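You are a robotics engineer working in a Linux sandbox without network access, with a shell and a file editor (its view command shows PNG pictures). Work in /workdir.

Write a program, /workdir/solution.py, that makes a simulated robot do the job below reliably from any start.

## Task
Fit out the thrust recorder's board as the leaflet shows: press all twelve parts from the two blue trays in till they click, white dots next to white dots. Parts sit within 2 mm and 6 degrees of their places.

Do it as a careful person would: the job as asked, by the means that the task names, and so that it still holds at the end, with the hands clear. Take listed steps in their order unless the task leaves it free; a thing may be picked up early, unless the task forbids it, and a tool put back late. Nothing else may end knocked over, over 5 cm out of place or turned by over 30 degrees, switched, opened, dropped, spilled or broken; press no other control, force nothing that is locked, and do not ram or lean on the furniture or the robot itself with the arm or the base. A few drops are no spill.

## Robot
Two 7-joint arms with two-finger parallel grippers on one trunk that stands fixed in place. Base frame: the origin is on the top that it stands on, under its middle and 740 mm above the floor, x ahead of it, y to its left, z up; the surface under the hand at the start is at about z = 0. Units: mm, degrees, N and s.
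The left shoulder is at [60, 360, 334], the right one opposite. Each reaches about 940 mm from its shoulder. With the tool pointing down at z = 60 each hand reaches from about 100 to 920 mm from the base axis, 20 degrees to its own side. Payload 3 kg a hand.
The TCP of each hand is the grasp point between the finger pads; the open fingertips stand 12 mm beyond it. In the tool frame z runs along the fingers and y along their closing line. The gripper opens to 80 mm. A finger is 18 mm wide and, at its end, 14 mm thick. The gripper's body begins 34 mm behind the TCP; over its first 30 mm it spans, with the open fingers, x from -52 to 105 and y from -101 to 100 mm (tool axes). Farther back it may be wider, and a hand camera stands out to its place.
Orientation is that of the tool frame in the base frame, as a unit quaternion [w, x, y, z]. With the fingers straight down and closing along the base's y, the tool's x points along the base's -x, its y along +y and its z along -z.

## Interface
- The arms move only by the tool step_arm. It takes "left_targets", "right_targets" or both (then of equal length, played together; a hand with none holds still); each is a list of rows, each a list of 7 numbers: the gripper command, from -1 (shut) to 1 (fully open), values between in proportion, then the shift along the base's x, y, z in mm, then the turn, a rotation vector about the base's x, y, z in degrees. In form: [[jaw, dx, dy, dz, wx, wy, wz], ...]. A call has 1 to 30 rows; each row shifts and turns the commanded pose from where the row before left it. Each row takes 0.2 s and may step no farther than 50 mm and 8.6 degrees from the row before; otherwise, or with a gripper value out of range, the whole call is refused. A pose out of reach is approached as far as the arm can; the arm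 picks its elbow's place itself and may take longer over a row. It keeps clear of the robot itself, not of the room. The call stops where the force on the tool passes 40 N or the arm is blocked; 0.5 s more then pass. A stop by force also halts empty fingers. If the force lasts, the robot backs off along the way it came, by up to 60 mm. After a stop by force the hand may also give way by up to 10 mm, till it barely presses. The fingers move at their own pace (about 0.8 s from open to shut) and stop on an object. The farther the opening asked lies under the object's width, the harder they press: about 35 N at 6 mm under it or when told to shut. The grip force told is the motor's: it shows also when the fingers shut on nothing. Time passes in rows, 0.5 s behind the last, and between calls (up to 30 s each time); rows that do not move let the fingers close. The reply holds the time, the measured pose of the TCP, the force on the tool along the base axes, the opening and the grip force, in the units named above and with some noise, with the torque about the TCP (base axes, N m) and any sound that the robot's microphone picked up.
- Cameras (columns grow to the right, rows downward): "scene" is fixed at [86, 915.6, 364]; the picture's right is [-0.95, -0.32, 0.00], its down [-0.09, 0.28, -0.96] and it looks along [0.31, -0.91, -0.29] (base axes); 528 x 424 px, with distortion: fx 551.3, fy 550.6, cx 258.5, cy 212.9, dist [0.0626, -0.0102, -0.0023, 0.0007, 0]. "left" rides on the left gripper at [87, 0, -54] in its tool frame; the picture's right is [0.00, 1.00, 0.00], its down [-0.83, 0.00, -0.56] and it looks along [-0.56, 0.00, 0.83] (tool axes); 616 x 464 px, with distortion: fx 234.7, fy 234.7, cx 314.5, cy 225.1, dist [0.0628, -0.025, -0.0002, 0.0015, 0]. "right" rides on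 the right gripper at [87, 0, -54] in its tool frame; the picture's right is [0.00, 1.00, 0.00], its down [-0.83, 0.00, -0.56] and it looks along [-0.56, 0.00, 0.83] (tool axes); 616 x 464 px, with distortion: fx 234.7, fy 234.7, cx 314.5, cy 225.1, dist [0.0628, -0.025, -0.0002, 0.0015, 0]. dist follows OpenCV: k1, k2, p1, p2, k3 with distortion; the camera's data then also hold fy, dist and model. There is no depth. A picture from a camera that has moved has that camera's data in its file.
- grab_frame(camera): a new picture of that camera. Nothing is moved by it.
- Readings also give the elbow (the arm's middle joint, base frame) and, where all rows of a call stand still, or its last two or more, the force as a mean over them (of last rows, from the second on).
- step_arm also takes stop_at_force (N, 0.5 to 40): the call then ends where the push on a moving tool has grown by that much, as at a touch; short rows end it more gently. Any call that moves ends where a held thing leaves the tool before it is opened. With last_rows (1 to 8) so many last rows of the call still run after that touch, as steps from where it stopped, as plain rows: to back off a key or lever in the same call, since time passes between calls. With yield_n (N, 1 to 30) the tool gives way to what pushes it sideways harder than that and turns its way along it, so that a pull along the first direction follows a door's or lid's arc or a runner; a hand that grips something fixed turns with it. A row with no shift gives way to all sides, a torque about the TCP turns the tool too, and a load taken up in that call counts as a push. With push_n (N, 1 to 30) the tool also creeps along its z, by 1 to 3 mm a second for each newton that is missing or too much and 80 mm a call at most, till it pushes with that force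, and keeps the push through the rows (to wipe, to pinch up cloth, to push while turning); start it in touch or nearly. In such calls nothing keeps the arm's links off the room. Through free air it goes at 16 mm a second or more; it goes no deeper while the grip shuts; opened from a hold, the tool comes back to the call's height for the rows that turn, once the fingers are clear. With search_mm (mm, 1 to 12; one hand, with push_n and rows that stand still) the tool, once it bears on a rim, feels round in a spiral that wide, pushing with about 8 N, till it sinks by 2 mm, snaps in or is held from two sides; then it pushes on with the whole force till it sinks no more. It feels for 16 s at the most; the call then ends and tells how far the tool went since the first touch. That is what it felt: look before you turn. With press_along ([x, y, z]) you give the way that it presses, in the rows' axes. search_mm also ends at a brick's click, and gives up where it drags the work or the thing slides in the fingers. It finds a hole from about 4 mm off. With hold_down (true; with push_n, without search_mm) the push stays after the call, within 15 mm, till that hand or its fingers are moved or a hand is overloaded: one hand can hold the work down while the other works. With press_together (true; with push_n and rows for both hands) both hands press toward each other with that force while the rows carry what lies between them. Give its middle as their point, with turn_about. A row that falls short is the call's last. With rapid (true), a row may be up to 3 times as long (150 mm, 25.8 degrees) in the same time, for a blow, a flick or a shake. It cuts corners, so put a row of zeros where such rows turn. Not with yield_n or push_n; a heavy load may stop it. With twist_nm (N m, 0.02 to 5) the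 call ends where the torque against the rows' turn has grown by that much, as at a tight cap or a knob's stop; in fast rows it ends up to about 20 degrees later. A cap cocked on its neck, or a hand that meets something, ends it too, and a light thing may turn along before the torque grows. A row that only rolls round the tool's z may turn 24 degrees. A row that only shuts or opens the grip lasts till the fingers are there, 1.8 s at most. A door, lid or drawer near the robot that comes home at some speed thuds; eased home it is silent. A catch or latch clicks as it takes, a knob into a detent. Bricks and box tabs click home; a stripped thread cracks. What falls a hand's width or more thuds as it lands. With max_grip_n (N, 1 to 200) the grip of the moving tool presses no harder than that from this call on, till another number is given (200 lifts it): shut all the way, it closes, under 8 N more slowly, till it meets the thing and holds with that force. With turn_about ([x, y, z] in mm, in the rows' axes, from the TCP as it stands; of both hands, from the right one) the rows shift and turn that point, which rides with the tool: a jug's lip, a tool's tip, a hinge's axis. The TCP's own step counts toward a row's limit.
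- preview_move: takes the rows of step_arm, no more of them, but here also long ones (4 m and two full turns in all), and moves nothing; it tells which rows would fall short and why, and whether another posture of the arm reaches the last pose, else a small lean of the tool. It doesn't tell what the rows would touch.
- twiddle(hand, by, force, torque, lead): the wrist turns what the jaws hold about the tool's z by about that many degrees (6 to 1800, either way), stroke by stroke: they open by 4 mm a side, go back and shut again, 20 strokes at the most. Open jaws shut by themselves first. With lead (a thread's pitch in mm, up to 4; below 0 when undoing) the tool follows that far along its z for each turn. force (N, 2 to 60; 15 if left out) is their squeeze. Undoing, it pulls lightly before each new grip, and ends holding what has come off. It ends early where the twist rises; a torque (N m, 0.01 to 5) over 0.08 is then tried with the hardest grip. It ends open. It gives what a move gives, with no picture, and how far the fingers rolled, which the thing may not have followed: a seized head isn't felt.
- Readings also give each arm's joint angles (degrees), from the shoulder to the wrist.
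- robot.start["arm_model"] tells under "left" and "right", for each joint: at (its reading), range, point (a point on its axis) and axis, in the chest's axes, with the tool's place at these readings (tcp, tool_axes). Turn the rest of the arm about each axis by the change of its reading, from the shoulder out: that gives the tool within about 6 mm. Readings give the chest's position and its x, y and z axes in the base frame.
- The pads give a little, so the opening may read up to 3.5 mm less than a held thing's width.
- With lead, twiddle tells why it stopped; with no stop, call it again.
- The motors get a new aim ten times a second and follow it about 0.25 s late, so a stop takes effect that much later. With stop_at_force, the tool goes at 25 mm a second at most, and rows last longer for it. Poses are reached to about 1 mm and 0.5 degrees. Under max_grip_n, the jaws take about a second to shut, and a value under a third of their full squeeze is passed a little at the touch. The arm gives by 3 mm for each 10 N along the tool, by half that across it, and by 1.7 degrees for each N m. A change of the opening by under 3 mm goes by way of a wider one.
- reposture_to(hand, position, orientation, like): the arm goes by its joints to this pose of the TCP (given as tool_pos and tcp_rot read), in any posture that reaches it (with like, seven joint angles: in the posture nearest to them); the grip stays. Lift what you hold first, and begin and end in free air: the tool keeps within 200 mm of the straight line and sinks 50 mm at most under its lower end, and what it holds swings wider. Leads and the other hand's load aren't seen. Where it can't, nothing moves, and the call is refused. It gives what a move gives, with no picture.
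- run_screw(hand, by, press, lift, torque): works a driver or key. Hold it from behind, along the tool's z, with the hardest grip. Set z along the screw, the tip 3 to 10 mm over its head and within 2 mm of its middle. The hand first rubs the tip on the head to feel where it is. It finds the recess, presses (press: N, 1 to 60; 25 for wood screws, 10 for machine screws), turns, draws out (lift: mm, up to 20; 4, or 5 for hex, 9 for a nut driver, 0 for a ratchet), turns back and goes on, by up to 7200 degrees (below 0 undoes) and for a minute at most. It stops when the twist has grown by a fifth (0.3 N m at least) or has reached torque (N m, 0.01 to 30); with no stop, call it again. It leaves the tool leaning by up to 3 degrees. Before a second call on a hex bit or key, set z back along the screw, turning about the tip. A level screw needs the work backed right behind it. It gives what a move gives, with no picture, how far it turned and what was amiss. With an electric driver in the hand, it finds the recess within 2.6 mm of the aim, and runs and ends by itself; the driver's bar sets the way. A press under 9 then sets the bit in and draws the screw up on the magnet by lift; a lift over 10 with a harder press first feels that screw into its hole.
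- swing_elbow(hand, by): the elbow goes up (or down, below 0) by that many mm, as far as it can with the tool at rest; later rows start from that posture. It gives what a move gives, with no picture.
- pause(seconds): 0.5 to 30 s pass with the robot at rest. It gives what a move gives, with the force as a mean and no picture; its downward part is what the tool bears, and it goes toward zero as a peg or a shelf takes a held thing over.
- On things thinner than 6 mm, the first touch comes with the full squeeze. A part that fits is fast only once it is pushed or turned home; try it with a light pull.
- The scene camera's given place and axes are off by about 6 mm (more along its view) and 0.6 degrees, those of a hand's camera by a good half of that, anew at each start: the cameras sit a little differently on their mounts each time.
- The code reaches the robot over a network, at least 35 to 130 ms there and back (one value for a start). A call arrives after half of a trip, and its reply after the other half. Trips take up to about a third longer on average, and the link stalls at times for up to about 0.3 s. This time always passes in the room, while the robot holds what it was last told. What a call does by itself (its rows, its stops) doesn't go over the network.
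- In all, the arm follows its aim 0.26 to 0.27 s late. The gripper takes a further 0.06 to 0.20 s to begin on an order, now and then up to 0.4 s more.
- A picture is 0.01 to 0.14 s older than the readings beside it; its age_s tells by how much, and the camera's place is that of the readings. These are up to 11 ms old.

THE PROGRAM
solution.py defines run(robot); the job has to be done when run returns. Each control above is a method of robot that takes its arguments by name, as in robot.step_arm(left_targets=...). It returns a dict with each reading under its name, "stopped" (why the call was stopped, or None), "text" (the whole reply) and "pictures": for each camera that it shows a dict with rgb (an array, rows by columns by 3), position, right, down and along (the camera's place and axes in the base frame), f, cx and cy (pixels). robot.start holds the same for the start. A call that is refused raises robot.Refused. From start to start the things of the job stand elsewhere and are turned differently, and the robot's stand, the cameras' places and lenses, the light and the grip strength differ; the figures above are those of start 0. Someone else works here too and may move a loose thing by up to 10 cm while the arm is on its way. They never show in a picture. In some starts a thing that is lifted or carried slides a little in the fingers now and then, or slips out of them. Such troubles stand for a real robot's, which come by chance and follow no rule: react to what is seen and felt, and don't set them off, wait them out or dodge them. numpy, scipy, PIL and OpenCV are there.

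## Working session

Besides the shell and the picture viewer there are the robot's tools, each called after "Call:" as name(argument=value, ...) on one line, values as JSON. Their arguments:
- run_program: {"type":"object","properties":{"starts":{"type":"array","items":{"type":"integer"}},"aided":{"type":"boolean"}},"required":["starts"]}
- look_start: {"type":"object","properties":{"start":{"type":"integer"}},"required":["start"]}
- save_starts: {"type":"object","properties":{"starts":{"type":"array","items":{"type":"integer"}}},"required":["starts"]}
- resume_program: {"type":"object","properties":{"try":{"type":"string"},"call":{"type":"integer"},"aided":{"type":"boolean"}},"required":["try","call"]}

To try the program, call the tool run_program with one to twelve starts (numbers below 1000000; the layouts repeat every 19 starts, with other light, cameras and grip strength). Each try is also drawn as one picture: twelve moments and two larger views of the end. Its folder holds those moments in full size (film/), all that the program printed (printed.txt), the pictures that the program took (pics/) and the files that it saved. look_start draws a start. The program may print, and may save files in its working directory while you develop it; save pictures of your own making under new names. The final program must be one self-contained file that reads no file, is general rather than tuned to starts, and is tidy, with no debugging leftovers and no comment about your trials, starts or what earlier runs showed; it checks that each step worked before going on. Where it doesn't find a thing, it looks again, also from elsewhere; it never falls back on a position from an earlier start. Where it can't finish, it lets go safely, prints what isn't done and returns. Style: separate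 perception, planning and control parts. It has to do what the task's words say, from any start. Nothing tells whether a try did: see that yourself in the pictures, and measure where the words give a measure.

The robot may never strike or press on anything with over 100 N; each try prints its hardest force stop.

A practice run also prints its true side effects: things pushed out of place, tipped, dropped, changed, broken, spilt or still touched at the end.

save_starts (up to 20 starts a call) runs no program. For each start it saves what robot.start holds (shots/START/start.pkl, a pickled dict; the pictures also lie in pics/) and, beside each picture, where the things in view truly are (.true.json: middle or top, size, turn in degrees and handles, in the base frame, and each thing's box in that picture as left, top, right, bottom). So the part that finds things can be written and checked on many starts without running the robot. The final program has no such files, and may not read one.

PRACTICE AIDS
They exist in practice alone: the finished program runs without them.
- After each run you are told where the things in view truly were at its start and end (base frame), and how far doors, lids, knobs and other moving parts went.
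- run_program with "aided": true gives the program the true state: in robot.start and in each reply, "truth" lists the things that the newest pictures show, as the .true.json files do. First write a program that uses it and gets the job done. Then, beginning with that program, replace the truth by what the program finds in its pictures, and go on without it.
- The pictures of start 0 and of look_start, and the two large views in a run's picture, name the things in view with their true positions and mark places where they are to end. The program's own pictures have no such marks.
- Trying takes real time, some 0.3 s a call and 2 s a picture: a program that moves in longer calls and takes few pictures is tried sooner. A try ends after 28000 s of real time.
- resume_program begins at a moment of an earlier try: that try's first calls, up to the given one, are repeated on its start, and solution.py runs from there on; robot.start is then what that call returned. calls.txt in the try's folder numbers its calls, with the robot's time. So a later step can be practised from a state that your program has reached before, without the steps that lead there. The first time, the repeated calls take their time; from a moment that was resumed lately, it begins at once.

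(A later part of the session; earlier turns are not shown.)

```bash
cd /workdir; cat src/t_job.py; cat dev/z_log.py dev/t_9.py
```

```text
# ======================================================================================================================
# Control: the job
# ======================================================================================================================

# For each kind: how high over its seat it meets the socket, the step to press by and the most force. Under the knob
# there is a push button, so it gets the lightest touch.
PRESSES = {kind: (SHAFT_Z - kind.seat_z, .8, 6.) if kind is KNOB else (PIN_LENGTH, 1.2, 19.) for kind in KINDS}


class Fitter:
    """Fits the parts in the leaflet's order."""

    MOST_STEPS = 20  # for one socket
    HOVER_Z = 46.
    # For each new grip on a part, the presses to try: whether it is taken to have slid sideways, and the aim's offset.
    AIMS = (((False, 0, 0), (True, 0, 0), (False, 0, 0)),
            ((False, 0, 0), (False, 1.5, 0), (False, -1.5, 0)),
            ((False, 0, 0), (False, 0, 1.2), (False, 0, -1.2)))

    def __init__(self, robot):
        self.robot, self.scene = robot, Scene()
        self.hands = Hands(robot, self.scene)
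        self.scout = Scout(self.hands, self.scene)
        self.failed_tools = []
        self.steps, self.misses = collections.Counter(), collections.Counter()

    def waiting(self):
        return [socket for socket in SOCKETS if socket not in self.scene.seated]

    def work(self):
        """Goes on step by step. After a setback, or if a part is heard to pop out, it first takes stock."""
        self.hands.rise()
        must_take_stock = True
        while True:
            label = self.waiting()[0].label if self.waiting() else 'the last look'
            self.steps[label] += 1
            if self.steps[label] > self.MOST_STEPS:
                raise Setback(f'giving up on {label}')
            try:
                if must_take_stock or self.hands.sounds['pop']:
                    self.take_stock()
                    must_take_stock = False
                if self.waiting():
                    self.advance(self.waiting()[0])
                else:
                    self.inspect()
                    self.hands.park_both()
                    return
            except (Setback, self.robot.Refused) as setback:
                print(f'{label}: {setback}')
                must_take_stock = True

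    def take_stock(self):
        self.make_safe()
        if not self.scout.has_bearings:
            self.scout.get_bearings()
        if self.hands.sounds['pop']:
            self.inspect()
        self.scout.survey()

    def inspect(self):
        """Makes sure that all the parts that went in still are."""
        arm, pops = self.hands.engage(self.hands.active), self.hands.sounds['pop']
        views = self.scout.views_of_board(arm.name)
        for socket in list(self.scene.seated):
            self.check_seated(arm, socket, views, not pops)
        self.hands.sounds['pop'] -= pops

    def advance(self, socket):
        """Seats a part, or else brings it a step nearer to that."""
        part = self.scout.find(socket.kind)
        if self.scene.is_at_seat(part.kind, part.pose, socket) and not self.misses[socket] % 2:
            self.misses[socket] += 1
            self.scene.parts.remove(part)
            self.scene.seated.append(socket)
            self.check_seated(self.hands.engage(self.hands.active), socket, part.views, False)
            return
        is_upright = upper_side(part.kind, part.pose)[2] > .7
        main = self.try_directly if is_upright else self.try_by_handover
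        for _ in range(2):
            if main(part, socket) or self.try_moving(part) or self.try_dragging(part):
                return
            self.failed_tools.clear()
            self.hands.park_both()
        raise Setback(f'there is no way to take the {part.kind.name}')

    def can_reach(self, hand, tool, *later):
        """Whether a hand has not yet failed at a pose, and can come down to it and to the later poses."""
        gaps = [tool.twist_to(other) for name, other in self.failed_tools if name == hand]
        return (all(norm(gap[:3]) > 2.5 or norm(gap[3:]) > 10 for gap in gaps)
                and all(self.hands.reaches(hand, *way_down(pose)) for pose in (tool, *later)))

    def get_above(self, hand, tool, opening):
        """Takes a hand, open so far, to just short of a pose; tells whether there was a way."""
        arm = self.hands.engage(hand)
        arm.set_opening(opening)
        self.failed_tools.append((hand, tool))
        return self.hands.try_travel(arm, *way_down(tool))

    def try_directly(self, part, socket):
        for hand, hold, end in direct_plans(self.scene, part, socket, self.hands.active):
            tool = part.pose @ hold.tool
            if self.can_reach(hand, tool, end) and self.get_above(hand, tool, hold.opening):
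                self.seat(self.pick(hand, part, hold), socket)
                return True
        return False

    def try_by_handover(self, part, socket):
        for hand, giver, taker, meeting, ends in handover_plans(self.scene, part, socket):
            other, tool = self.hands.arms[other_hand(hand)], part.pose @ giver.tool
            if (self.can_reach(hand, tool) and all(self.can_reach(other.name, end) for end in ends)
                    and self.hands.reaches(hand, meeting @ giver.tool, meeting @ giver.tool @ BACK_OFF)
                    and self.hands.reaches(other.name, meeting @ taker.tool @ STAND_OFF, meeting @ taker.tool)
                    and self.get_above(hand, tool, giver.opening)):
                self.hand_over(self.pick(hand, part, giver), other, taker, meeting)
                if seat_choices(self.scene, socket, other.name, other.load.grip, taker.letting_go):
                    self.seat(other, socket)
                else:
                    self.put_down(other)
                return True
        return False

    def try_moving(self, part):
        for hand, hold in move_plans(self.scene, part):
            tool = part.pose @ hold.tool
            rests = itertools.islice(resting_tools(self.scene, hand, tool, part.kind, hold.tool.inv(), hold), 0, 8, 2)
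            if (self.can_reach(hand, tool) and any(self.can_reach(hand, rest) for rest in rests)
                    and self.get_above(hand, tool, hold.opening)):
                self.put_down(self.pick(hand, part, hold))
                return True
        return False

    def try_dragging(self, part):
        for hand, tool, shift in drag_plans(self.scene, part):
            if self.can_reach(hand, tool) and self.get_above(hand, tool, 0):
                self.drag(self.hands.arms[hand], part, part.pose.inv() @ tool, shift)
                self.scout.survey()
                return True
        return False

    def pick(self, hand, part, hold):
        """Takes the part that the hand is above. If a finger lands on something, it comes in a little to one side."""
        arm = self.hands.arms[hand]
        for aside in (0, 1.3, -1.3):
            self.scout.confirm(part, arm)
            if arm.ease_in(part.pose @ hold.tool @ Pose(aside * Y), -Z, 12., 5.) < 2:
                arm.grip(part.kind, part.pose, hold)
                arm.load.origins.append(arm.pose)
                self.scene.parts.remove(part)
                self.failed_tools.pop()
                arm.leave()
                return arm
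            arm.follow(approach(part.pose @ hold.tool), 14., 2)
        raise Setback(f'the fingers met something above the {part.kind.name}')

    def drag(self, arm, part, touch, shift):
        """Sets the shut fingertips on the part that the hand is above, at a pose in its frame, and draws it along."""
        self.scout.confirm(part, arm)
        arm.ease_in((part.pose @ touch).shifted(-3 * Z), -Z, 12., 3.)
        arm.step(-2 * Z)
        arm.feel(shift, 14.)
        arm.leave()

    def hand_over(self, one, other, taker, meeting):
        """One hand holds its part up at the meeting pose, and the other takes it by the top."""
        tool = meeting @ one.load.grip.inv()
        if not self.hands.try_travel(one, tool, tool @ BACK_OFF):
            raise Setback(f'the {one.name} hand cannot hold the {one.load.kind.name} out')
        givers_view = self.scout.check_grip(one).unmasked()
        kind, pose = one.load.kind, one.pose @ one.load.grip
        other.set_opening(taker.opening + 2)
        views = self.scout.views_of_offered(other, pose @ taker.tool)
        pose, facing, dot = fit_offered(kind, givers_view, views, pose)
        if kind.key == 360 and dot < 250:
            raise Setback(f'the {kind.name} does not show its dot to the {other.name} hand')
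        tool = pose @ taker.tool
        if other.ease_in(tool, tool.R[:, 2], 8., 3.) > 2.5:
            raise Setback(f'the {other.name} hand met something before the {kind.name}')
        other.grip(kind, pose, taker)
        other.load.grip = other.load.grip @ facing
        one.release(8)
        one.follow([one.pose @ BACK_OFF], 15.)
        other.play(other.still(1))
        self.hands.engage(other.name)

    def hover(self, arm, socket):
        """Brings the held part over its socket. Gives the seat, in the board's frame, that it is lined up with."""
        scene, load = self.scene, arm.load
        for _, seat in seat_choices(scene, socket, arm.name, load.grip, load.hold.letting_go, arm.pose)[:6]:
            goal = scene.board @ seat
            if self.hands.try_travel(arm, goal.at_height(self.HOVER_Z) @ load.grip.inv(), goal @ load.grip.inv()):
                return seat
        raise Setback(f'the {load.kind.name} cannot be brought to its socket as it is held')

    def line_up(self, arm, socket, is_sideways):
        """Hovers till one view shows both the part and the board where they are taken to be. Gives the seat."""
        for _ in range(5):
            seat = self.hover(arm, socket)
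            planned = self.scene.board @ seat @ arm.load.grip.inv()
            if not self.scout.follow_board(self.scout.check_grip(arm, is_sideways)):
                self.scout.spot_board(self.scout.view_from(arm.name, overhead_poses(self.scene.board.p[1])))
                continue
            change = planned.twist_to(self.scene.board @ seat @ arm.load.grip.inv())
            if norm(change[:3]) < 3 and norm(change[3:]) < 3:
                return seat
        raise Setback(f'the {socket.kind.name} could not be lined up with its socket')

    def seat(self, arm, socket):
        """Presses the held part home. If it misses, it is lined up anew; after a new grip also a little to one side."""
        kind, load, taken = socket.kind, arm.load, arm.load.grip.p
        for is_sideways, along, across in self.AIMS[self.misses[socket] % len(self.AIMS)]:
            load.grip = Pose(taken, load.grip.R)
            seat = self.line_up(arm, socket, is_sideways)
            goal = self.scene.board @ seat @ load.grip.inv()
            has_clicked, _ = arm.press(goal.shifted(rot(Z * yaw_of(goal)) @ [along, across, 0]), *PRESSES[kind])
            if has_clicked or arm.is_held_down():
                self.scene.seated.append(socket)
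                arm.release()
                arm.leave()
                self.check_seated(arm, socket, [self.scout.plain(arm.look())], has_clicked)
                return
            arm.follow([arm.pose.at_height(goal.p[2] + self.HOVER_Z - kind.seat_z)], 8.)
        self.misses[socket] += 1
        raise Setback(f'the {kind.name} does not go in as it is held')

    def check_seated(self, arm, socket, views, has_clicked):
        """A part counts as home by two of three signs: it clicked, it is seen there, it is felt at the right height."""
        is_seen = self.scout.sees_seated(arm.name, socket, views)
        if not (has_clicked and is_seen):
            clicks_now, height = self.push_home(arm, socket)
            if (has_clicked or clicks_now) + is_seen + (abs(height) < 1) < 2:
                self.scene.seated.remove(socket)
                raise Setback(f'the {socket.kind.name} has not stayed in its socket')

    def push_home(self, arm, socket):
        """Presses on the part in a socket with the shut fingertips. Tells whether it clicked and how high it stands."""
        kind = socket.kind
        arm.set_opening(0)
        for tool in pushing_tools(self.scene, socket, arm.name, kind.seat_z + kind.height_in_the_middle):
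            if self.hands.try_travel(arm, *way_down(tool)):
                outcome = arm.press(tool, *PRESSES[kind])
                arm.leave()
                return outcome
        return False, np.inf

    def put_down(self, arm):
        """Lowers the held part till it touches the table or a tray, at a place with room round it, and lets it go."""
        self.hands.engage(arm.name)
        load = arm.load
        goals = resting_tools(self.scene, arm.name, arm.pose, load.kind, load.grip, load.hold)
        if not any(self.hands.try_travel(arm, *way_down(goal)) for goal in itertools.chain(goals, load.origins)):
            raise Setback(f'there is no room to put the {load.kind.name} down')
        self.scout.check_grip(arm)
        arm.follow([arm.pose.shifted(-26 * unit(Z - arm.pose.R[:, 2]))], 15.)
        arm.feel(-24 * Z, 3.)
        self.scene.parts.insert(0, Part((load.kind,), (arm.pose @ load.grip)(load.kind.shape.middle)))
        arm.release(2)
        arm.leave()

    def make_safe(self):
        """Draws the hands back from whatever they are at, puts down what they hold and parks them."""
        arms = sorted(self.hands.arms.values(), key=lambda arm: arm.load is not None)
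        for arm, other in zip(arms, arms[::-1]):
            if arm.body.at(arm.pose).gap(other.body.at(other.pose), 40.) < 40:
                arm.follow([arm.pose @ Pose(-90 * Z)], 15.)
            elif arm.body.at(arm.pose).bottom() < self.HOVER_Z - 8:
                arm.leave()
        for arm in arms:
            if arm.load:
                self.put_down(arm)
        self.hands.park_both()

    def give_up(self):
        for _ in range(3):
            try:
                self.make_safe()
                return
            except (Setback, self.robot.Refused) as setback:
                print(f'while letting go: {setback}')


def run(robot):
    fitter = Fitter(robot)
    try:
        fitter.work()
    except (Setback, robot.Refused) as setback:
        print(setback)
        fitter.give_up()
    left = [socket.label for socket in fitter.waiting()]
    print(f'not done: {", ".join(left)}' if left else 'all twelve parts are in')


# ---- development only ----
import pickle, time, traceback, os, sys
np.set_printoptions(precision=2,suppress=True,linewidth=200)
REPLAY=globals().get('REPLAY')
LOG=sys.stdout if REPLAY else open('log.txt','w')
class Spy:
    def __init__(s,robot):
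        s.r=robot; s.start=robot.start; s.Refused=robot.Refused; s.n=0; s.truth=[]; s.rec=None if REPLAY else open('rec.pkl','wb'); s.t=0; s.note('start',{},robot.start)
    def note(s,name,k,r):
        if isinstance(r,dict):
            s.truth=r.get('truth') or s.truth; s.t=r.get('t',s.t)
            r={**r,'pictures':{c:{**p,'rgb':cv2.imencode('.png',p['rgb'])[1]} for c,p in r.get('pictures',{}).items() if name in('start','grab_frame')}} if s.rec else r
        if s.rec: pickle.dump((name,k,r),s.rec); s.rec.flush()
    def __getattr__(s,n):
        def f(**k):
            s.n+=1
            try: r=getattr(s.r,n)(**k)
            except s.Refused as e: s.note(n,k,str(e)); log('   REFUSED',n,str(e)[:150]); raise
            s.note(n,k,r)
            if n=='preview_move':
                if 'every row' not in r['text']: log('   pv',r['text'].split()[0],r['text'].split('(row')[-1].replace('(1 is at the shoulder)','').replace(' reaches the last pose','').split('; it does')[0][:110])
            else:
                if r.get('stopped'): log('   stop',str(r['stopped']).replace('the force on the tool changed by as much as was asked','TOUCH').split('; the commanded')[0][11:170])
                for l in r['text'].split('\n'):
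                    if l.startswith('heard'): log('  ',l)
            return r
        return f
def log(*a): print('%4d'%SPY.n,*a,file=LOG,flush=True)
def P(p): return '%s y%.0f t%.0f'%(p.p.round(1),yaw_of(p),angle_between(-p.R[:,2],Z))
def truth_near(kind,pose,R=np.eye(3)):
    c=pose(kind.shape.middle); T=[t for t in SPY.truth if t['name'].split()[-1] in kind.name or t['name'].split()[1] in kind.name]
    T=[t for t in T if norm(c-t['centre'])<25]
    if not T: return ''
    t=min(T,key=lambda t:norm(c-t['centre'])); return 'TRUE d%s dyaw %.0f tilt %s'%(((c-t['centre'])@R).round(1),wrap(heading(pose.R[:,0])-t['yaw']),t['tilt'])
def after(owner,name,tell,before=None):
    old=owner[name] if isinstance(owner,dict) else getattr(owner,name)
    def new(*a,**k):
        t=time.process_time(); b=before(*a,**k) if before else None
        try: r=old(*a,**k)
        except Setback as e:
            if not hasattr(e,'told'): e.told=1; log('!!! SETBACK in',name,e)
            raise
        s=tell(r,b,*a,**k) if tell else None; t=time.process_time()-t
        if s: log(name,s,'(%.0fs)'%t if t>4 else '')
        return r
    if isinstance(owner,dict): owner[name]=new
    else: setattr(owner,name,new)
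G=globals()
after(G,'search_board',lambda r,b,*a:'%.2f %s %.0f'%(r[0],r[1].p.round(),heading(r[1].R[:,0])))
after(G,'calibrate',lambda r,b,v,*a:'%d views %s %s board %s %.1f misfit %.2f'%(len(v),r[0].p,rotvec(r[0].R),r[1].p,heading(r[1].R[:,0]),r[2]))
after(G,'recognise',lambda r,b,k,v,pl,*a:'%dv '%len(v)+('None %s %s'%(k[0].name,pl.round()) if r is None else '%s %s y%.0f up%s low%.1f s%.1f m%.2f %s'%(r.kind.name,r.pose(r.kind.shape.middle).round(1),heading(r.pose.R[:,0]),r.pose.R[2].round(1),lowest(r.kind,r.pose),r.strength,r.margin,truth_near(r.kind,r.pose))))
after(G,'refit',lambda r,b,k,v,p,*a:'%dv %s s%.1f %s'%(len(v),p.twist_to(r[0])[[0,1,2,5]].round(1),r[1],truth_near(k,r[0])))
after(G,'fit_grip',lambda r,b,v,k,g,*x:'%s marks %s %s'%(g.twist_to(r).round(1),[round(sum(c.marks(k,v.tool@r@Pose(R=rot(Z*t))) for c in gather([v],(v.tool@r)(k.shape.middle),k.radius+3,()))) for t in(0,180)],truth_near(k,v.tool@r,v.tool.R)))
after(G,'fit_offered',lambda r,b,k,o,v,p:'%s facing %.0f dot %.0f %s'%(p.twist_to(r[0]).round(1),heading(r[1].R[:,0]),r[2],truth_near(k,r[0])))
_tb=track_board
def track_board(*a):
    r=_tb(*a); G['LIKE']=r[0]; return r
after(Scout,'follow_board',lambda r,b,s,*a:'%s %.2f %s'%(r,LIKE,b.twist_to(s.scene.board)[[0,1,2,5]].round(1)),lambda s,*a:s.scene.board)
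after(Scene,'note_all',lambda r,b,s,o:'leaflet %s trays %s\n      '%(s.leaflet.p.round(),[t.p[:2].round().tolist() for t in s.trays])+' '.join('%s%s%s'%(p.kind.name[:4],p.place[:2].round().astype(int).tolist(),'' if p.is_likely else '?') for p in s.parts))
after(Fitter,'advance',None,lambda s,k:log('=====',k.label,'t=%.0f cpu=%.0f'%(SPY.t,time.process_time())))
after(Fitter,'pick',None,lambda s,h,p,o:log('pick',h,P(p.pose@o.tool),'in part',o.tool.p.round(1),'open',o.opening,'cost %.1f'%o.cost))
after(Fitter,'drag',None,lambda s,a,p,t,sh:log('drag',a.name,P(p.pose@t),sh))
after(Fitter,'hand_over',None,lambda s,a,b,t,m:log('hand_over',m.p,P(m@t.tool)))
after(Fitter,'put_down',lambda r,b,s,a:str(s.scene.parts[0].place.round()))
after(Fitter,'make_safe',lambda *a:'done')
after(Scout,'feel_table_height',lambda r,b,s,a:'%.2f'%r)
after(Fitter,'push_home',lambda r,*a:str(r))
after(Arm,'is_held_down',lambda r,b,a:'%s %s'%(r,a.force))
after(Scout,'sees_seated',lambda r,*a:'' if r else 'NO')
after(Hands,'try_travel',lambda r,b,s,a,g,*x,**k:'' if r else 'NO %s %s'%(a.name,P(g)))
after(Arm,'swing',lambda r,b,a,q:'%s off %s'%(q.round(),(a.posture-q).round()) if r and abs(a.posture-q).max()>12 else '')
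after(Arm,'ease_in',lambda r,b,a,p,*x:'short %.1f off %s F %s'%(r,((a.pose.p-p.p)@p.R).round(1),a.force))
after(Arm,'grip',lambda r,b,a,k,p,h:'w %.1f/%.1f F %s'%(a.width,h.width,a.force))
STEPS=[]
after(Arm,'step',lambda r,b,a,*x:STEPS.append((a.pose.p,a.force)))
after(Arm,'press',lambda r,b,a,g,*x:'%s h%.1f %s '%(*r,P(g))+' '.join('%.1f/%.0f'%(p[2]-g.p[2],f[2]) for p,f in STEPS)+' side %s F %s'%(((STEPS[-2][0]-g.p)@g.R)[:2].round(1),(STEPS[-2][1]@g.R)[:2].round()),lambda *a:STEPS.clear())
for _n in('find','get_bearings','survey','confirm'): after(Scout,_n,None)
for _n in('take_stock','seat','check_seated'): after(Fitter,_n,None)
after(Fitter,'inspect',lambda *a:'done',lambda s:log('===== INSPECT'))
Fitter.MOST_STEPS=10
_run=run
def run(robot):
    global SPY
    SPY=Spy(robot)
    try: _run(SPY)
    except Exception: log(traceback.format_exc()); raise
    log('END t=%.0f cpu=%.0f'%(SPY.t,time.process_time()))
from bench import *
n=int(sys.argv[1]); K=KN[sys.argv[2]]
sc,T=scene_of(n); st=load(f'/workdir/shots/{n}/start.pkl'); chest=Pose(st['chest position'],np.transpose(st['chest axes']))
L={h:Linkage(st['arm_model'][h],chest) for h in SHOULDERS}
part=[p for p in sc.parts if p.kind is K][0]
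def why(h,tool):
    nav=Navigator(h,L[h],HAND_BOXES,sc.obstacles(),sc.bulky); w=way_down(tool); q=L[h].postures_for(tool)
    if not len(q): return 'no posture'
    m=nav.margins(q); return '%d postures, best margins %s entries %d'%(len(q),m[m[:,0].argmax()],len(nav.entries(w[0],w[1:],110.)))
print('MOVE')
for h,hold in move_plans(sc,part):
    tool=part.pose@hold.tool; print(h,tool.p,'y%.0f t%.0f'%(yaw_of(tool),angle_between(-tool.R[:,2],Z)),'c%.1f'%hold.cost,why(h,tool))
print('holds')
obs=sc.obstacles(part)
for tilt in (-22,-33,-45,-56):
  for line in closing_lines(K,Z):
    hold=hold_at(K,Z,line,3.4+min(abs(tilt)/12,3),0,tilt,3); tool=part.pose@hold.tool; b=hand_boxes(hold.opening).at(tool)
    print(tilt,'y%.0f'%yaw_of(tool),'bottom %.1f robot %.1f small %.1f all %.1f'%(b.bottom(),b.gap(ROBOT_BOXES,30),b.gap(sc.small,30),room_for(tool,hold.opening,obs)),[round(strain(h,tool),1) for h in SHOULDERS],why('right',tool) if b.gap(ROBOT_BOXES)>0 else '')
print('DRAG')
for h,tool,sh in drag_plans(sc,part)[:60:4]: print(h,tool.p,'y%.0f t%.0f'%(yaw_of(tool),angle_between(-tool.R[:,2],Z)),sh,why(h,tool))
print('SEARCH')
part=[p for p in sc.parts if p.kind is K][0]; obs=sc.obstacles(part)
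top=part.pose(K.shape.corners)[:,2].max(); mid=np.r_[part.pose(K.body.mean(0))[:2],top]; out=unit((mid-SHOULDERS['left'])*FLAT[:3]); R=[]
floor=Boxes.between(TRAY.low[:1],TRAY.high[:1]).at(*sc.trays)
for yaw,tilt,roll,ahead in itertools.product(range(-180,180,15),(-66,-60,-57,-54,-50,20,25,30,35),(0,12,-12,25,-25),(0,4,8)):
    turn=hand_turn(yaw,tilt,roll); tips=rectangle(FINGER_REACH*Z,FINGER_WIDTH/2*X,FINGER_THICKNESS*Y)@turn.T
    tool=Pose(mid+ahead*out-tips[tips[:,2]<tips[:,2].min()+1].mean(0),turn); b=hand_boxes(0).at(tool)
    r=[b.gap(ROBOT_BOXES),b.gap(sc.small+floor),b.bottom(),b.gap(obs)]
    if min(r[1:3])>-1 and r[0]>-6: R.append((min(r),yaw,tilt,roll,ahead,np.round(r,1),tool))
for r in sorted(R,key=first,reverse=True)[:22]: print(*r[1:6],[round(strain(h,r[6]),1) for h in SHOULDERS],why('right',r[6])[-32:],'|',why('left',r[6])[-32:])
```

```bash
cd /workdir; cat src/r_arm.py src/s_scout.py
```

```text
# ======================================================================================================================
# Control: one arm
# ======================================================================================================================

class Setback(Exception):
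    """A step did not work out; the message tells how."""


class Load:
    """A part in a hand: the hold that was taken, the part's pose in the tool's frame and the width that the jaws read."""

    def __init__(self, kind, hold, grip, width):
        self.kind, self.hold, self.grip, self.width = kind, hold, grip, width
        self.origins = []  # the tool's pose where the part lay, if this hand has picked it up
        self.has_clicked = False


def rows_along(start, way, jaw, pace=45., turn=8.):
    """Rows of step_arm that lead through the poses."""
    rows = []
    for pose in way:
        twist = start.twist_to(pose)
        count = int(np.ceil(max(norm(twist[:3]) / pace, norm(twist[3:]) / turn, 1)))
        rows += [[jaw, *map(float, twist / count)]] * count
        start = pose
    return rows


class Arm:
    """One arm with its hand and its camera. Every move is laid out from where the hand is measured to be."""

    EMPTY_WIDTH = 1.5

    def __init__(self, robot, name, readings, sounds):
        self.robot, self.name, self.readings, self.sounds = robot, name, readings, sounds
        self.opening, self.load, self.table_z = FULL_OPENING, None, 0.
        self.eye = self.pose.inv() @ camera_of(robot.start['pictures'][name])
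        chest = Pose(readings['chest position'], np.transpose(readings['chest axes']))
        self.linkage = Linkage(robot.start['arm_model'][name], chest)

    def reading(self, what):
        return self.readings[f'{self.name}_{what}']

    @property
    def pose(self):
        return Pose(self.reading('tool_pos'), Rotation.from_quat(np.roll(self.reading('tcp_rot'), -1)).as_matrix())

    @property
    def posture(self):
        return np.array(self.reading('joint angles'), float)

    @property
    def width(self):
        return float(self.reading('gripper_width'))

    @property
    def force(self):
        return np.array(self.reading('ft_force'), float)

    @property
    def jaw(self):
        return float(np.clip(2 * self.opening / FULL_OPENING - 1, -1, 1))

    @property
    def body(self):
        """The boxes of the hand and of what it holds, in the tool's frame."""
        boxes = hand_boxes(round(self.width))
        return boxes + Boxes.between(*self.load.kind.shape.bounds).at(self.load.grip) if self.load else boxes

    @property
    def boxes(self):
        """The boxes of the whole arm where it is."""
        points = self.linkage.frames(self.posture)[0][0]
        return self.body.at(self.pose) + Boxes.rod(*points[1:3], 70) + Boxes.rod(*points[3:5], 70)

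    def still(self, count):
        return [[self.jaw, 0, 0, 0, 0, 0, 0]] * count

    def play(self, rows, **options):
        """Runs the rows; gives the reason if they were stopped."""
        for begin in range(0, len(rows), 30):
            self.heed(self.robot.step_arm(**{f'{self.name}_targets': rows[begin:begin + 30]}, **options))
            if self.readings['stopped']:
                return self.readings['stopped']
        return None

    def heed(self, reply):
        """Takes in the reply to a move: listens for parts that snap in or pop out, and checks on what is held."""
        self.readings.update(reply)
        heard = ' '.join(line for line in reply['text'].splitlines() if line.startswith('heard'))
        self.sounds.update(sound for sound in ('snap', 'pop') if sound in heard)
        load = self.load
        if load and 'snap' in heard:
            load.has_clicked = True
        if load and not load.has_clicked:
            if self.width < self.EMPTY_WIDTH:
                self.load = None
                raise Setback(f'the {load.kind.name} slipped out of the {self.name} hand')
            if abs(self.width - load.width) > 3:
                load.width = self.width
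                raise Setback(f'the {load.kind.name} has turned in the {self.name} hand')

    def step(self, shift, rest=2):
        """Shifts the aim of the hand, whether or not the hand can follow it."""
        return self.play([[self.jaw, *map(float, shift), 0, 0, 0]] + self.still(rest))

    def follow(self, way, pace=45., rest=1):
        """Moves through free air. What the arm had given under a load is made up in a second move."""
        stopped = self.play(rows_along(self.pose, way, self.jaw, pace) + self.still(rest))
        if not stopped and 3 < norm(way[-1].p - self.pose.p) < 15:
            self.play(rows_along(self.pose, way[-1:], self.jaw, pace) + self.still(rest))
        self.check_arrival(way[-1])

    def swing(self, posture, may_split=True):
        """Goes by the joints to a posture, in two halves if the robot won't at once; tells whether it got there."""
        pose = self.linkage.tools(posture)[0]
        turn = np.roll(Rotation.from_matrix(pose.R).as_quat(), 1)
        try:
            self.heed(self.robot.reposture_to(hand=self.name, position=pose.p.tolist(), orientation=turn.tolist(),
                                              like=posture.tolist()))
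        except self.robot.Refused:
            halves = (self.posture + posture) / 2, posture
            return may_split and abs(posture - self.posture).max() > 60 and all(self.swing(half, False) for half in halves)
        self.check_arrival(pose)
        return True

    def check_arrival(self, pose):
        stopped, miss = self.readings['stopped'], self.pose.twist_to(pose)
        if stopped or norm(miss[:3]) > 5 or norm(miss[3:]) > 4:
            raise Setback(f'the {self.name} hand did not get where it was sent ({stopped or "out of reach"})')

    def try_gliding(self, ways, onward=()):
        """Follows the first of the ways that the robot finds open, and open on from there; tells whether one was."""
        for way in ways:
            rows = rows_along(self.pose, [*way, *onward], self.jaw, 1e4, 1e4)
            if 'every row' in self.robot.preview_move(**{f'{self.name}_targets': rows})['text']:
                self.follow(way, 30. if self.load else 45., 2)
                return True
        return False

    def settle(self, pose, back, within=.5):
        """Comes exactly to a pose. The joints stick a little, so each correction comes in anew from `back`."""
        self.follow([pose.shifted(back), pose], 15.)
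        for _ in range(4):
            miss = self.pose.twist_to(pose)
            if norm(np.cross(miss[:3], unit(back))) < within and norm(miss[:3]) < 1.2 and norm(miss[3:]) < .6:
                break
            self.follow([pose.shifted(back), pose.shifted(back), pose.shifted(back / 2), pose])

    def feel(self, shift, force):
        """Moves slowly by the shift, or till it meets that force; tells whether it met it."""
        return bool(self.play(rows_along(self.pose, [self.pose.shifted(shift)], self.jaw, 3.), stop_at_force=force))

    def ease_in(self, pose, direction, distance, force):
        """Lines up short of a pose and feels its way there along a direction. Gives how far short it was stopped."""
        self.settle(pose.shifted(-distance * direction), -5 * direction)
        for _ in range(2):
            left = (pose.p - self.pose.p) @ direction
            if left > .5 and self.feel(left * direction, force):
                self.step(-.4 * direction)
                break
        return (pose.p - self.pose.p) @ direction

    def set_opening(self, opening):
        if opening != self.opening:
            self.opening = opening
            self.play(self.still(2))

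    def grip(self, kind, pose, hold):
        """Shuts the fingers on a part. They centre it and square it up, but leave it where it is along their pads."""
        self.set_opening(0)
        self.play(self.still(2))
        if not max(hold.least_width - 3.5, self.EMPTY_WIDTH) < self.width < hold.width + 1.5:
            self.set_opening(max(hold.opening, self.width + 4))
            raise Setback(f'the {self.name} hand did not get a proper hold of the {kind.name}')
        grip = hold.tool.inv()
        off = (self.pose.inv() @ pose).p - grip.p
        self.load = Load(kind, hold, grip.shifted(off * [1, 0, 1]), self.width)

    def release(self, wider=0):
        hold, self.load = self.load.hold, None
        self.set_opening(max(hold.letting_go, self.width + 4) + wider)

    def leave(self):
        """Rises from a part, as far as the arm can follow."""
        stopped = self.play(rows_along(self.pose, approach(self.pose), self.jaw, 14.) + self.still(2))
        if stopped:
            raise Setback(f'the {self.name} hand is caught ({stopped})')

    def press(self, goal, entry, step, limit):
        """Pushes down in small steps till something clicks or resists, and eases off.

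        `goal` is the tool's pose with the part home, `entry` how far above that the part meets its socket. Tells
        whether it clicked and how far above the goal the tool ended.
        """
        self.settle(goal.shifted((entry + 3) * Z), 4 * Z, .35)
        aim, clicks = self.pose.p[2], self.sounds['snap']
        while self.sounds['snap'] == clicks and aim > goal.p[2] - 14 and self.pose.p[2] > goal.p[2] - 3.5:
            stopped, aim = self.step(-step * Z), aim - step
            if stopped or self.force[2] > (min(limit, 11) if self.pose.p[2] > goal.p[2] + entry else limit):
                break
        has_clicked = self.sounds['snap'] > clicks
        if has_clicked and limit > 10 and self.force[2] < 8:
            self.step(-step * Z)
            aim -= step
        height = self.pose.p[2] - goal.p[2]
        self.step(.8 * max(self.pose.p[2] - aim, 0) * Z)
        return has_clicked, height

    def is_held_down(self):
        """Pulls up lightly, and tells whether the held part resists."""
        self.step(3.5 * Z, 3)
        resists = self.force[2] < -4
        if resists:
            self.step(-3 * Z)
        return resists

    def look(self):
        """A new view from the hand's camera, placed by the tool's own reading, with the hand itself masked out."""
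        view = View(self.robot.grab_frame(camera=self.name)['pictures'][self.name], self.name, self.pose, self.eye)
        return view.without(Shape(finger_solids(self.width) + HAND_SOLIDS[:1]), view.tool)


# ======================================================================================================================
# Control: two arms in one room
# ======================================================================================================================

class Hands:
    """Moves the hands about the scene. While one works, the other waits high up at its side."""

    def __init__(self, robot, scene):
        readings, self.sounds = dict(robot.start), collections.Counter()
        self.arms = {hand: Arm(robot, hand, readings, self.sounds) for hand in SHOULDERS}
        self.scene, self.active = scene, 'left'

    def navigator(self, arm):
        other = self.arms[other_hand(arm.name)].boxes
        return Navigator(arm.name, arm.linkage, arm.body, self.scene.obstacles() + other, self.scene.bulky + other)

    def reaches(self, hand, goal, *onward):
        """Whether an arm has a posture for a pose and for gliding on from there, once the other arm is out of its way."""
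        navigator = Navigator(hand, self.arms[hand].linkage, HAND_BOXES, self.scene.obstacles(), self.scene.bulky)
        return bool(navigator.entries(goal, onward, Navigator.HEIGHTS[0]))

    def try_hop(self, arm, goal, *onward, room=0.):
        """As try_travel, for a goal so near that the hand can glide there."""
        navigator = self.navigator(arm)
        return (arm.body.at(goal).gap(navigator.obstacles) > room
                and arm.try_gliding(navigator.short_ways(arm.posture, arm.pose, goal, onward), onward))

    def try_travel(self, arm, goal, *onward, room=0.):
        """Takes a hand to a pose that leaves it so much room and from which it can glide on; tells whether it did."""
        navigator = self.navigator(arm)
        if arm.body.at(goal).gap(navigator.obstacles) <= room:
            return False
        if self.try_hop(arm, goal, *onward):
            return True
        for height in Navigator.HEIGHTS:
            for entry in navigator.entries(goal, onward, height):
                arm.try_gliding(navigator.exits(arm.posture, arm.pose, height))
                postures = navigator.swings(arm.posture, entry)
                if postures and all(arm.swing(posture) for posture in postures):
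                    return arm.try_gliding([[goal]], onward)
        return False

    def park(self, arm):
        goals = parking_poses(arm.name)
        if min(norm(goal.p - arm.pose.p) for goal in goals) > 40 and not any(self.try_travel(arm, goal) for goal in goals):
            raise Setback(f'the {arm.name} hand finds no way aside')

    def park_both(self):
        for arm in sorted(self.arms.values(), key=lambda arm: side_of(arm.name) * arm.pose.p[1]):
            self.park(arm)

    def rise(self):
        """Takes both hands straight up from where they start, and aside."""
        for arm in self.arms.values():
            self.scene.note_room(arm.pose.p[1] - 135, arm.pose.p[1] + 135)
            arm.follow([arm.pose.at_height(max(arm.pose.p[2], 400))])
        self.park_both()

    def engage(self, hand):
        """Makes room for a hand; gives its arm."""
        self.park(self.arms[other_hand(hand)])
        self.active = hand
        if self.scene.board:
            self.scene.board = self.scene.board.at_height(self.arms[hand].table_z)
        return self.arms[hand]


# ======================================================================================================================
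# Control: looking about
# ======================================================================================================================

class Scout:
    """Takes the cameras to where they are needed and keeps the scene up to date."""

    SURE_LIKENESS, LEAST_LIKENESS = .32, .2

    def __init__(self, hands, scene):
        self.hands, self.scene = hands, scene
        self.has_bearings, self.surveys = False, 0

    def view_from(self, hand, poses):
        """A view from the first of the poses that the hand can get to, in a list; an empty one if it gets to none."""
        for pose in poses:
            if self.hands.reaches(hand, pose) and self.hands.try_travel(self.hands.engage(hand), pose, room=4.):
                return [self.hands.arms[hand].look()]
        return []

    def views_from_above(self, places):
        """Views from above places (y, x): first by the hand that is at work, then by the other; each from the middle out."""
        side = side_of(self.hands.active)
        return [view for y, x in sorted(places, key=lambda place: (side * place[0] <= 0, abs(place[0])))
                for view in self.view_from('left' if y > 0 else 'right', overhead_poses(y, x))]

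    def plain(self, view):
        return in_plain_light(view, view.outline(BOARD_BASE, self.scene.board))

    def look_at(self, place, misfit, hands):
        """A close view of a place, from the direction with the least misfit that one of the hands can manage; or None."""
        tools = {hand: self.hands.arms[hand].pose for hand in hands}
        liked = min(hands, key=lambda hand: easiest_strain(hand, place) + .5 * (hand != self.hands.active))
        for hand, pose in itertools.islice(close_poses(self.scene, tools, place, misfit, liked), 60):
            for view in self.view_from(hand, [pose]):
                return self.plain(view)
        return None

    def spot_board(self, views):
        """Searches views from above for the board; tells whether one shows it clearly."""
        likeness, board = max((search_board(view, self.scene.seated) for view in views), key=first, default=(0, None))
        if likeness > (self.LEAST_LIKENESS + self.SURE_LIKENESS) / 2:
            self.scene.board = board
        return likeness > self.SURE_LIKENESS

    def get_bearings(self):
        """Finds the board and the leaflet, and by the board each camera's true place on its hand."""
        views = []
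        for ys in ((80, -80), (-200, 200), (0, 320)):
            views += self.views_from_above([(y, 390) for y in ys])
            if self.spot_board(views):
                break
        if self.scene.board is None:
            raise Setback('the board is nowhere to be seen')
        self.scene.note_leaflet(Overview(views, self.scene.board), np.array([15, 28, 15]))
        self.scene.note_room(self.scene.board.p[1] - 600, self.scene.board.p[1] + 600)
        for hand in (self.hands.active, other_hand(self.hands.active)):
            self.calibrate(hand)
        self.has_bearings = True

    def calibrate(self, hand):
        arm = self.hands.arms[hand]
        for _ in range(3):
            views = [view for poses in calibration_poses(hand, self.scene.board) for view in self.view_from(hand, poses)]
            table_z = self.feel_table_height(arm)
            if len(views) >= 3 and abs(table_z) < 3:
                eye, board, misfit = calibrate(views, arm.eye, self.scene.board.at_height(table_z))
                if misfit < 2:
                    arm.eye, arm.table_z, self.scene.board = eye, board.p[2], board
                    return
            self.spot_board(self.view_from(hand, overhead_poses(self.scene.board.p[1])))
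        raise Setback(f'the views of the {hand} camera do not agree')

    def feel_table_height(self, arm):
        """The table's height as this arm has it, by a light touch on the empty socket in the middle of the board."""
        socket = min(SOCKETS, key=lambda socket: norm(socket.seat.p))
        arm.set_opening(0)
        for tool in pushing_tools(self.scene, socket, arm.name, SOCKET_Z):
            if self.hands.try_travel(arm, *way_down(tool)):
                arm.follow(approach(tool)[:1], 15.)
                arm.feel(-22 * Z, 3.)
                arm.play(arm.still(2))
                height = arm.pose.p[2] - FINGER_REACH - SOCKET_Z
                arm.leave()
                return height
        return 0.

    def survey(self):
        """Looks the whole table over."""
        views = self.views_from_above(survey_places(self.scene.board.p[1], self.surveys))
        self.surveys += 1
        if len(views) < 3:
            raise Setback('the table cannot be surveyed')
        near = sorted(views, key=lambda view: norm(view.camera.p - self.scene.board.p))[:2]
        if not (self.follow_board(near[0]) or self.spot_board(near)):
            self.spot_board(views)
        self.scene.note_all(Overview(views, self.scene.board))

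    def follow_board(self, view):
        """Refines the board's pose by a view; tells whether the view shows it about where it was."""
        likeness, board = track_board(view, self.scene.board, self.scene.seated)
        is_there = likeness > (self.LEAST_LIKENESS if norm(self.scene.board.twist_to(board)) < 3 else self.SURE_LIKENESS)
        if is_there:
            table_z = self.hands.arms[view.hand].table_z
            self.scene.board = fit_board(view, board.at_height(table_z), self.scene.seated)[0]
        return is_there

    def find(self, kind):
        """A loose part of a kind, looked at closely. If none is where the survey had one, the table is surveyed anew."""
        def rank(part):
            return not part.is_likely, self.scene.floor_at(part.place) < DECK_Z / 2, part.pose is None

        for is_fresh in (False, True):
            if is_fresh:
                self.survey()
            for part in sorted(self.scene.parts, key=rank):
                if kind in part.kinds and part in self.scene.parts and not part.views:
                    self.examine(part)
                if part.views and part.kind is kind:
                    self.examine_round(part)
                    if part in self.scene.parts:
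                        return part
        raise Setback(f'no {kind.name} is to be seen')

    def examine_round(self, part):
        """Looks closely at whatever lies so near a part that the fingers could meet it."""
        for other in list(self.scene.parts):
            if other in self.scene.parts and other.pose is None and other.is_likely and other.boxes().gap(part.boxes(), 30) < 25:
                self.examine(other)

    def examine(self, part):
        """Finds what a part is and how it lies, and the same for its neighbours. If nothing is there, it is struck off."""
        scene, hands, place = self.scene, list(SHOULDERS), part.place
        taken, views, finding = [], [], None
        while len(taken) < (4 if finding else 2) and len(views) < (2 if finding and finding.margin > .03 else 3):
            view = self.look_at(place, new_angle_on(place, finding, taken), hands)
            if view is None:
                break
            taken, hands = taken + [view], [view.hand]
            better = recognise(part.kinds, views + [view], place, scene.floor_at(place), scene.known(part), 7 if finding else 10)
            if better:
                views, finding, place = views + [view], better, better.pose(better.kind.shape.middle)
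        if len(views) < 2:
            scene.parts.remove(part)
            return
        scene.note_part(part, finding, views)
        for other in list(scene.parts):
            if other in scene.parts and other.pose is None and other.is_likely and norm(other.place - part.place) < 70:
                finding = recognise(other.kinds, views, other.place, scene.floor_at(other.place), scene.known())
                if finding:
                    scene.note_part(other, finding, [])

    def confirm(self, part, arm):
        """Makes sure, from just above a part, that it is still there; and finds its pose as this arm has it."""
        views = [view for view in part.views if view.hand == arm.name] + [self.plain(arm.look())]
        pose, strength = refit(part.kind, views, part.pose, self.scene.known(part), [2, 2, .3, .1, .1, 2])
        if strength < .5 or norm(pose.p - part.pose.p) > 5:
            part.forget()
            raise Setback(f'the {part.kind.name} is no longer where it was')
        part.identify(part.kind, pose, views)

    def check_grip(self, arm, is_sideways=False):
        """Finds how the held part sits in the hand now. Gives the view, without the part."""
        view, load = arm.look(), arm.load
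        load.grip = fit_grip(view.unmasked(), load.kind, load.grip, load.hold.side, is_sideways)
        return view.without(load.kind.shape, view.tool @ load.grip)

    def views_of_offered(self, arm, tool):
        """Takes a hand to just short of a pose at which it can take a part from the other. Gives two views on the way."""
        if self.hands.try_travel(arm, tool @ STAND_OFF, tool @ LOOK_CLOSE):
            self.hands.try_hop(arm, tool @ LOOK_ASKANCE, room=3.)
            view = arm.look()
            if self.hands.try_hop(arm, tool @ LOOK_CLOSE, room=3.):
                return [view.unmasked(), arm.look().unmasked()]
        raise Setback(f'the {arm.name} hand cannot get at what the other holds out')

    def shows_seated(self, view, socket):
        pose, known = self.scene.board @ socket.seat, self.scene.known(socket)
        found, strength = refit(socket.kind, [view], pose, known, [2, 2, .3, .1, .1, 3])
        return strength > 0 and self.scene.is_at_seat(socket.kind, found, socket)

    def sees_seated(self, hand, socket, views):
        """Whether one of the views shows a part in its socket. In doubt the hand looks from further sides."""
        if any(self.shows_seated(view, socket) for view in views):
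            return True
        place, taken = self.scene.board(socket.seat.p), views[-1:]
        while len(taken) < 3:
            view = self.look_at(place, new_angle_on(place, None, taken), [hand])
            if view is None:
                break
            self.follow_board(view)
            if self.shows_seated(view, socket):
                return True
            taken.append(view)
        return False

    def views_of_board(self, hand):
        """Finds the board anew, and gives close views of it from two sides."""
        self.spot_board(self.view_from(hand, overhead_poses(self.scene.board.p[1])))
        views = [view for poses in calibration_poses(hand, self.scene.board)[:2] for view in self.view_from(hand, poses)]
        return [self.plain(view) for view in views if self.follow_board(view)]
```

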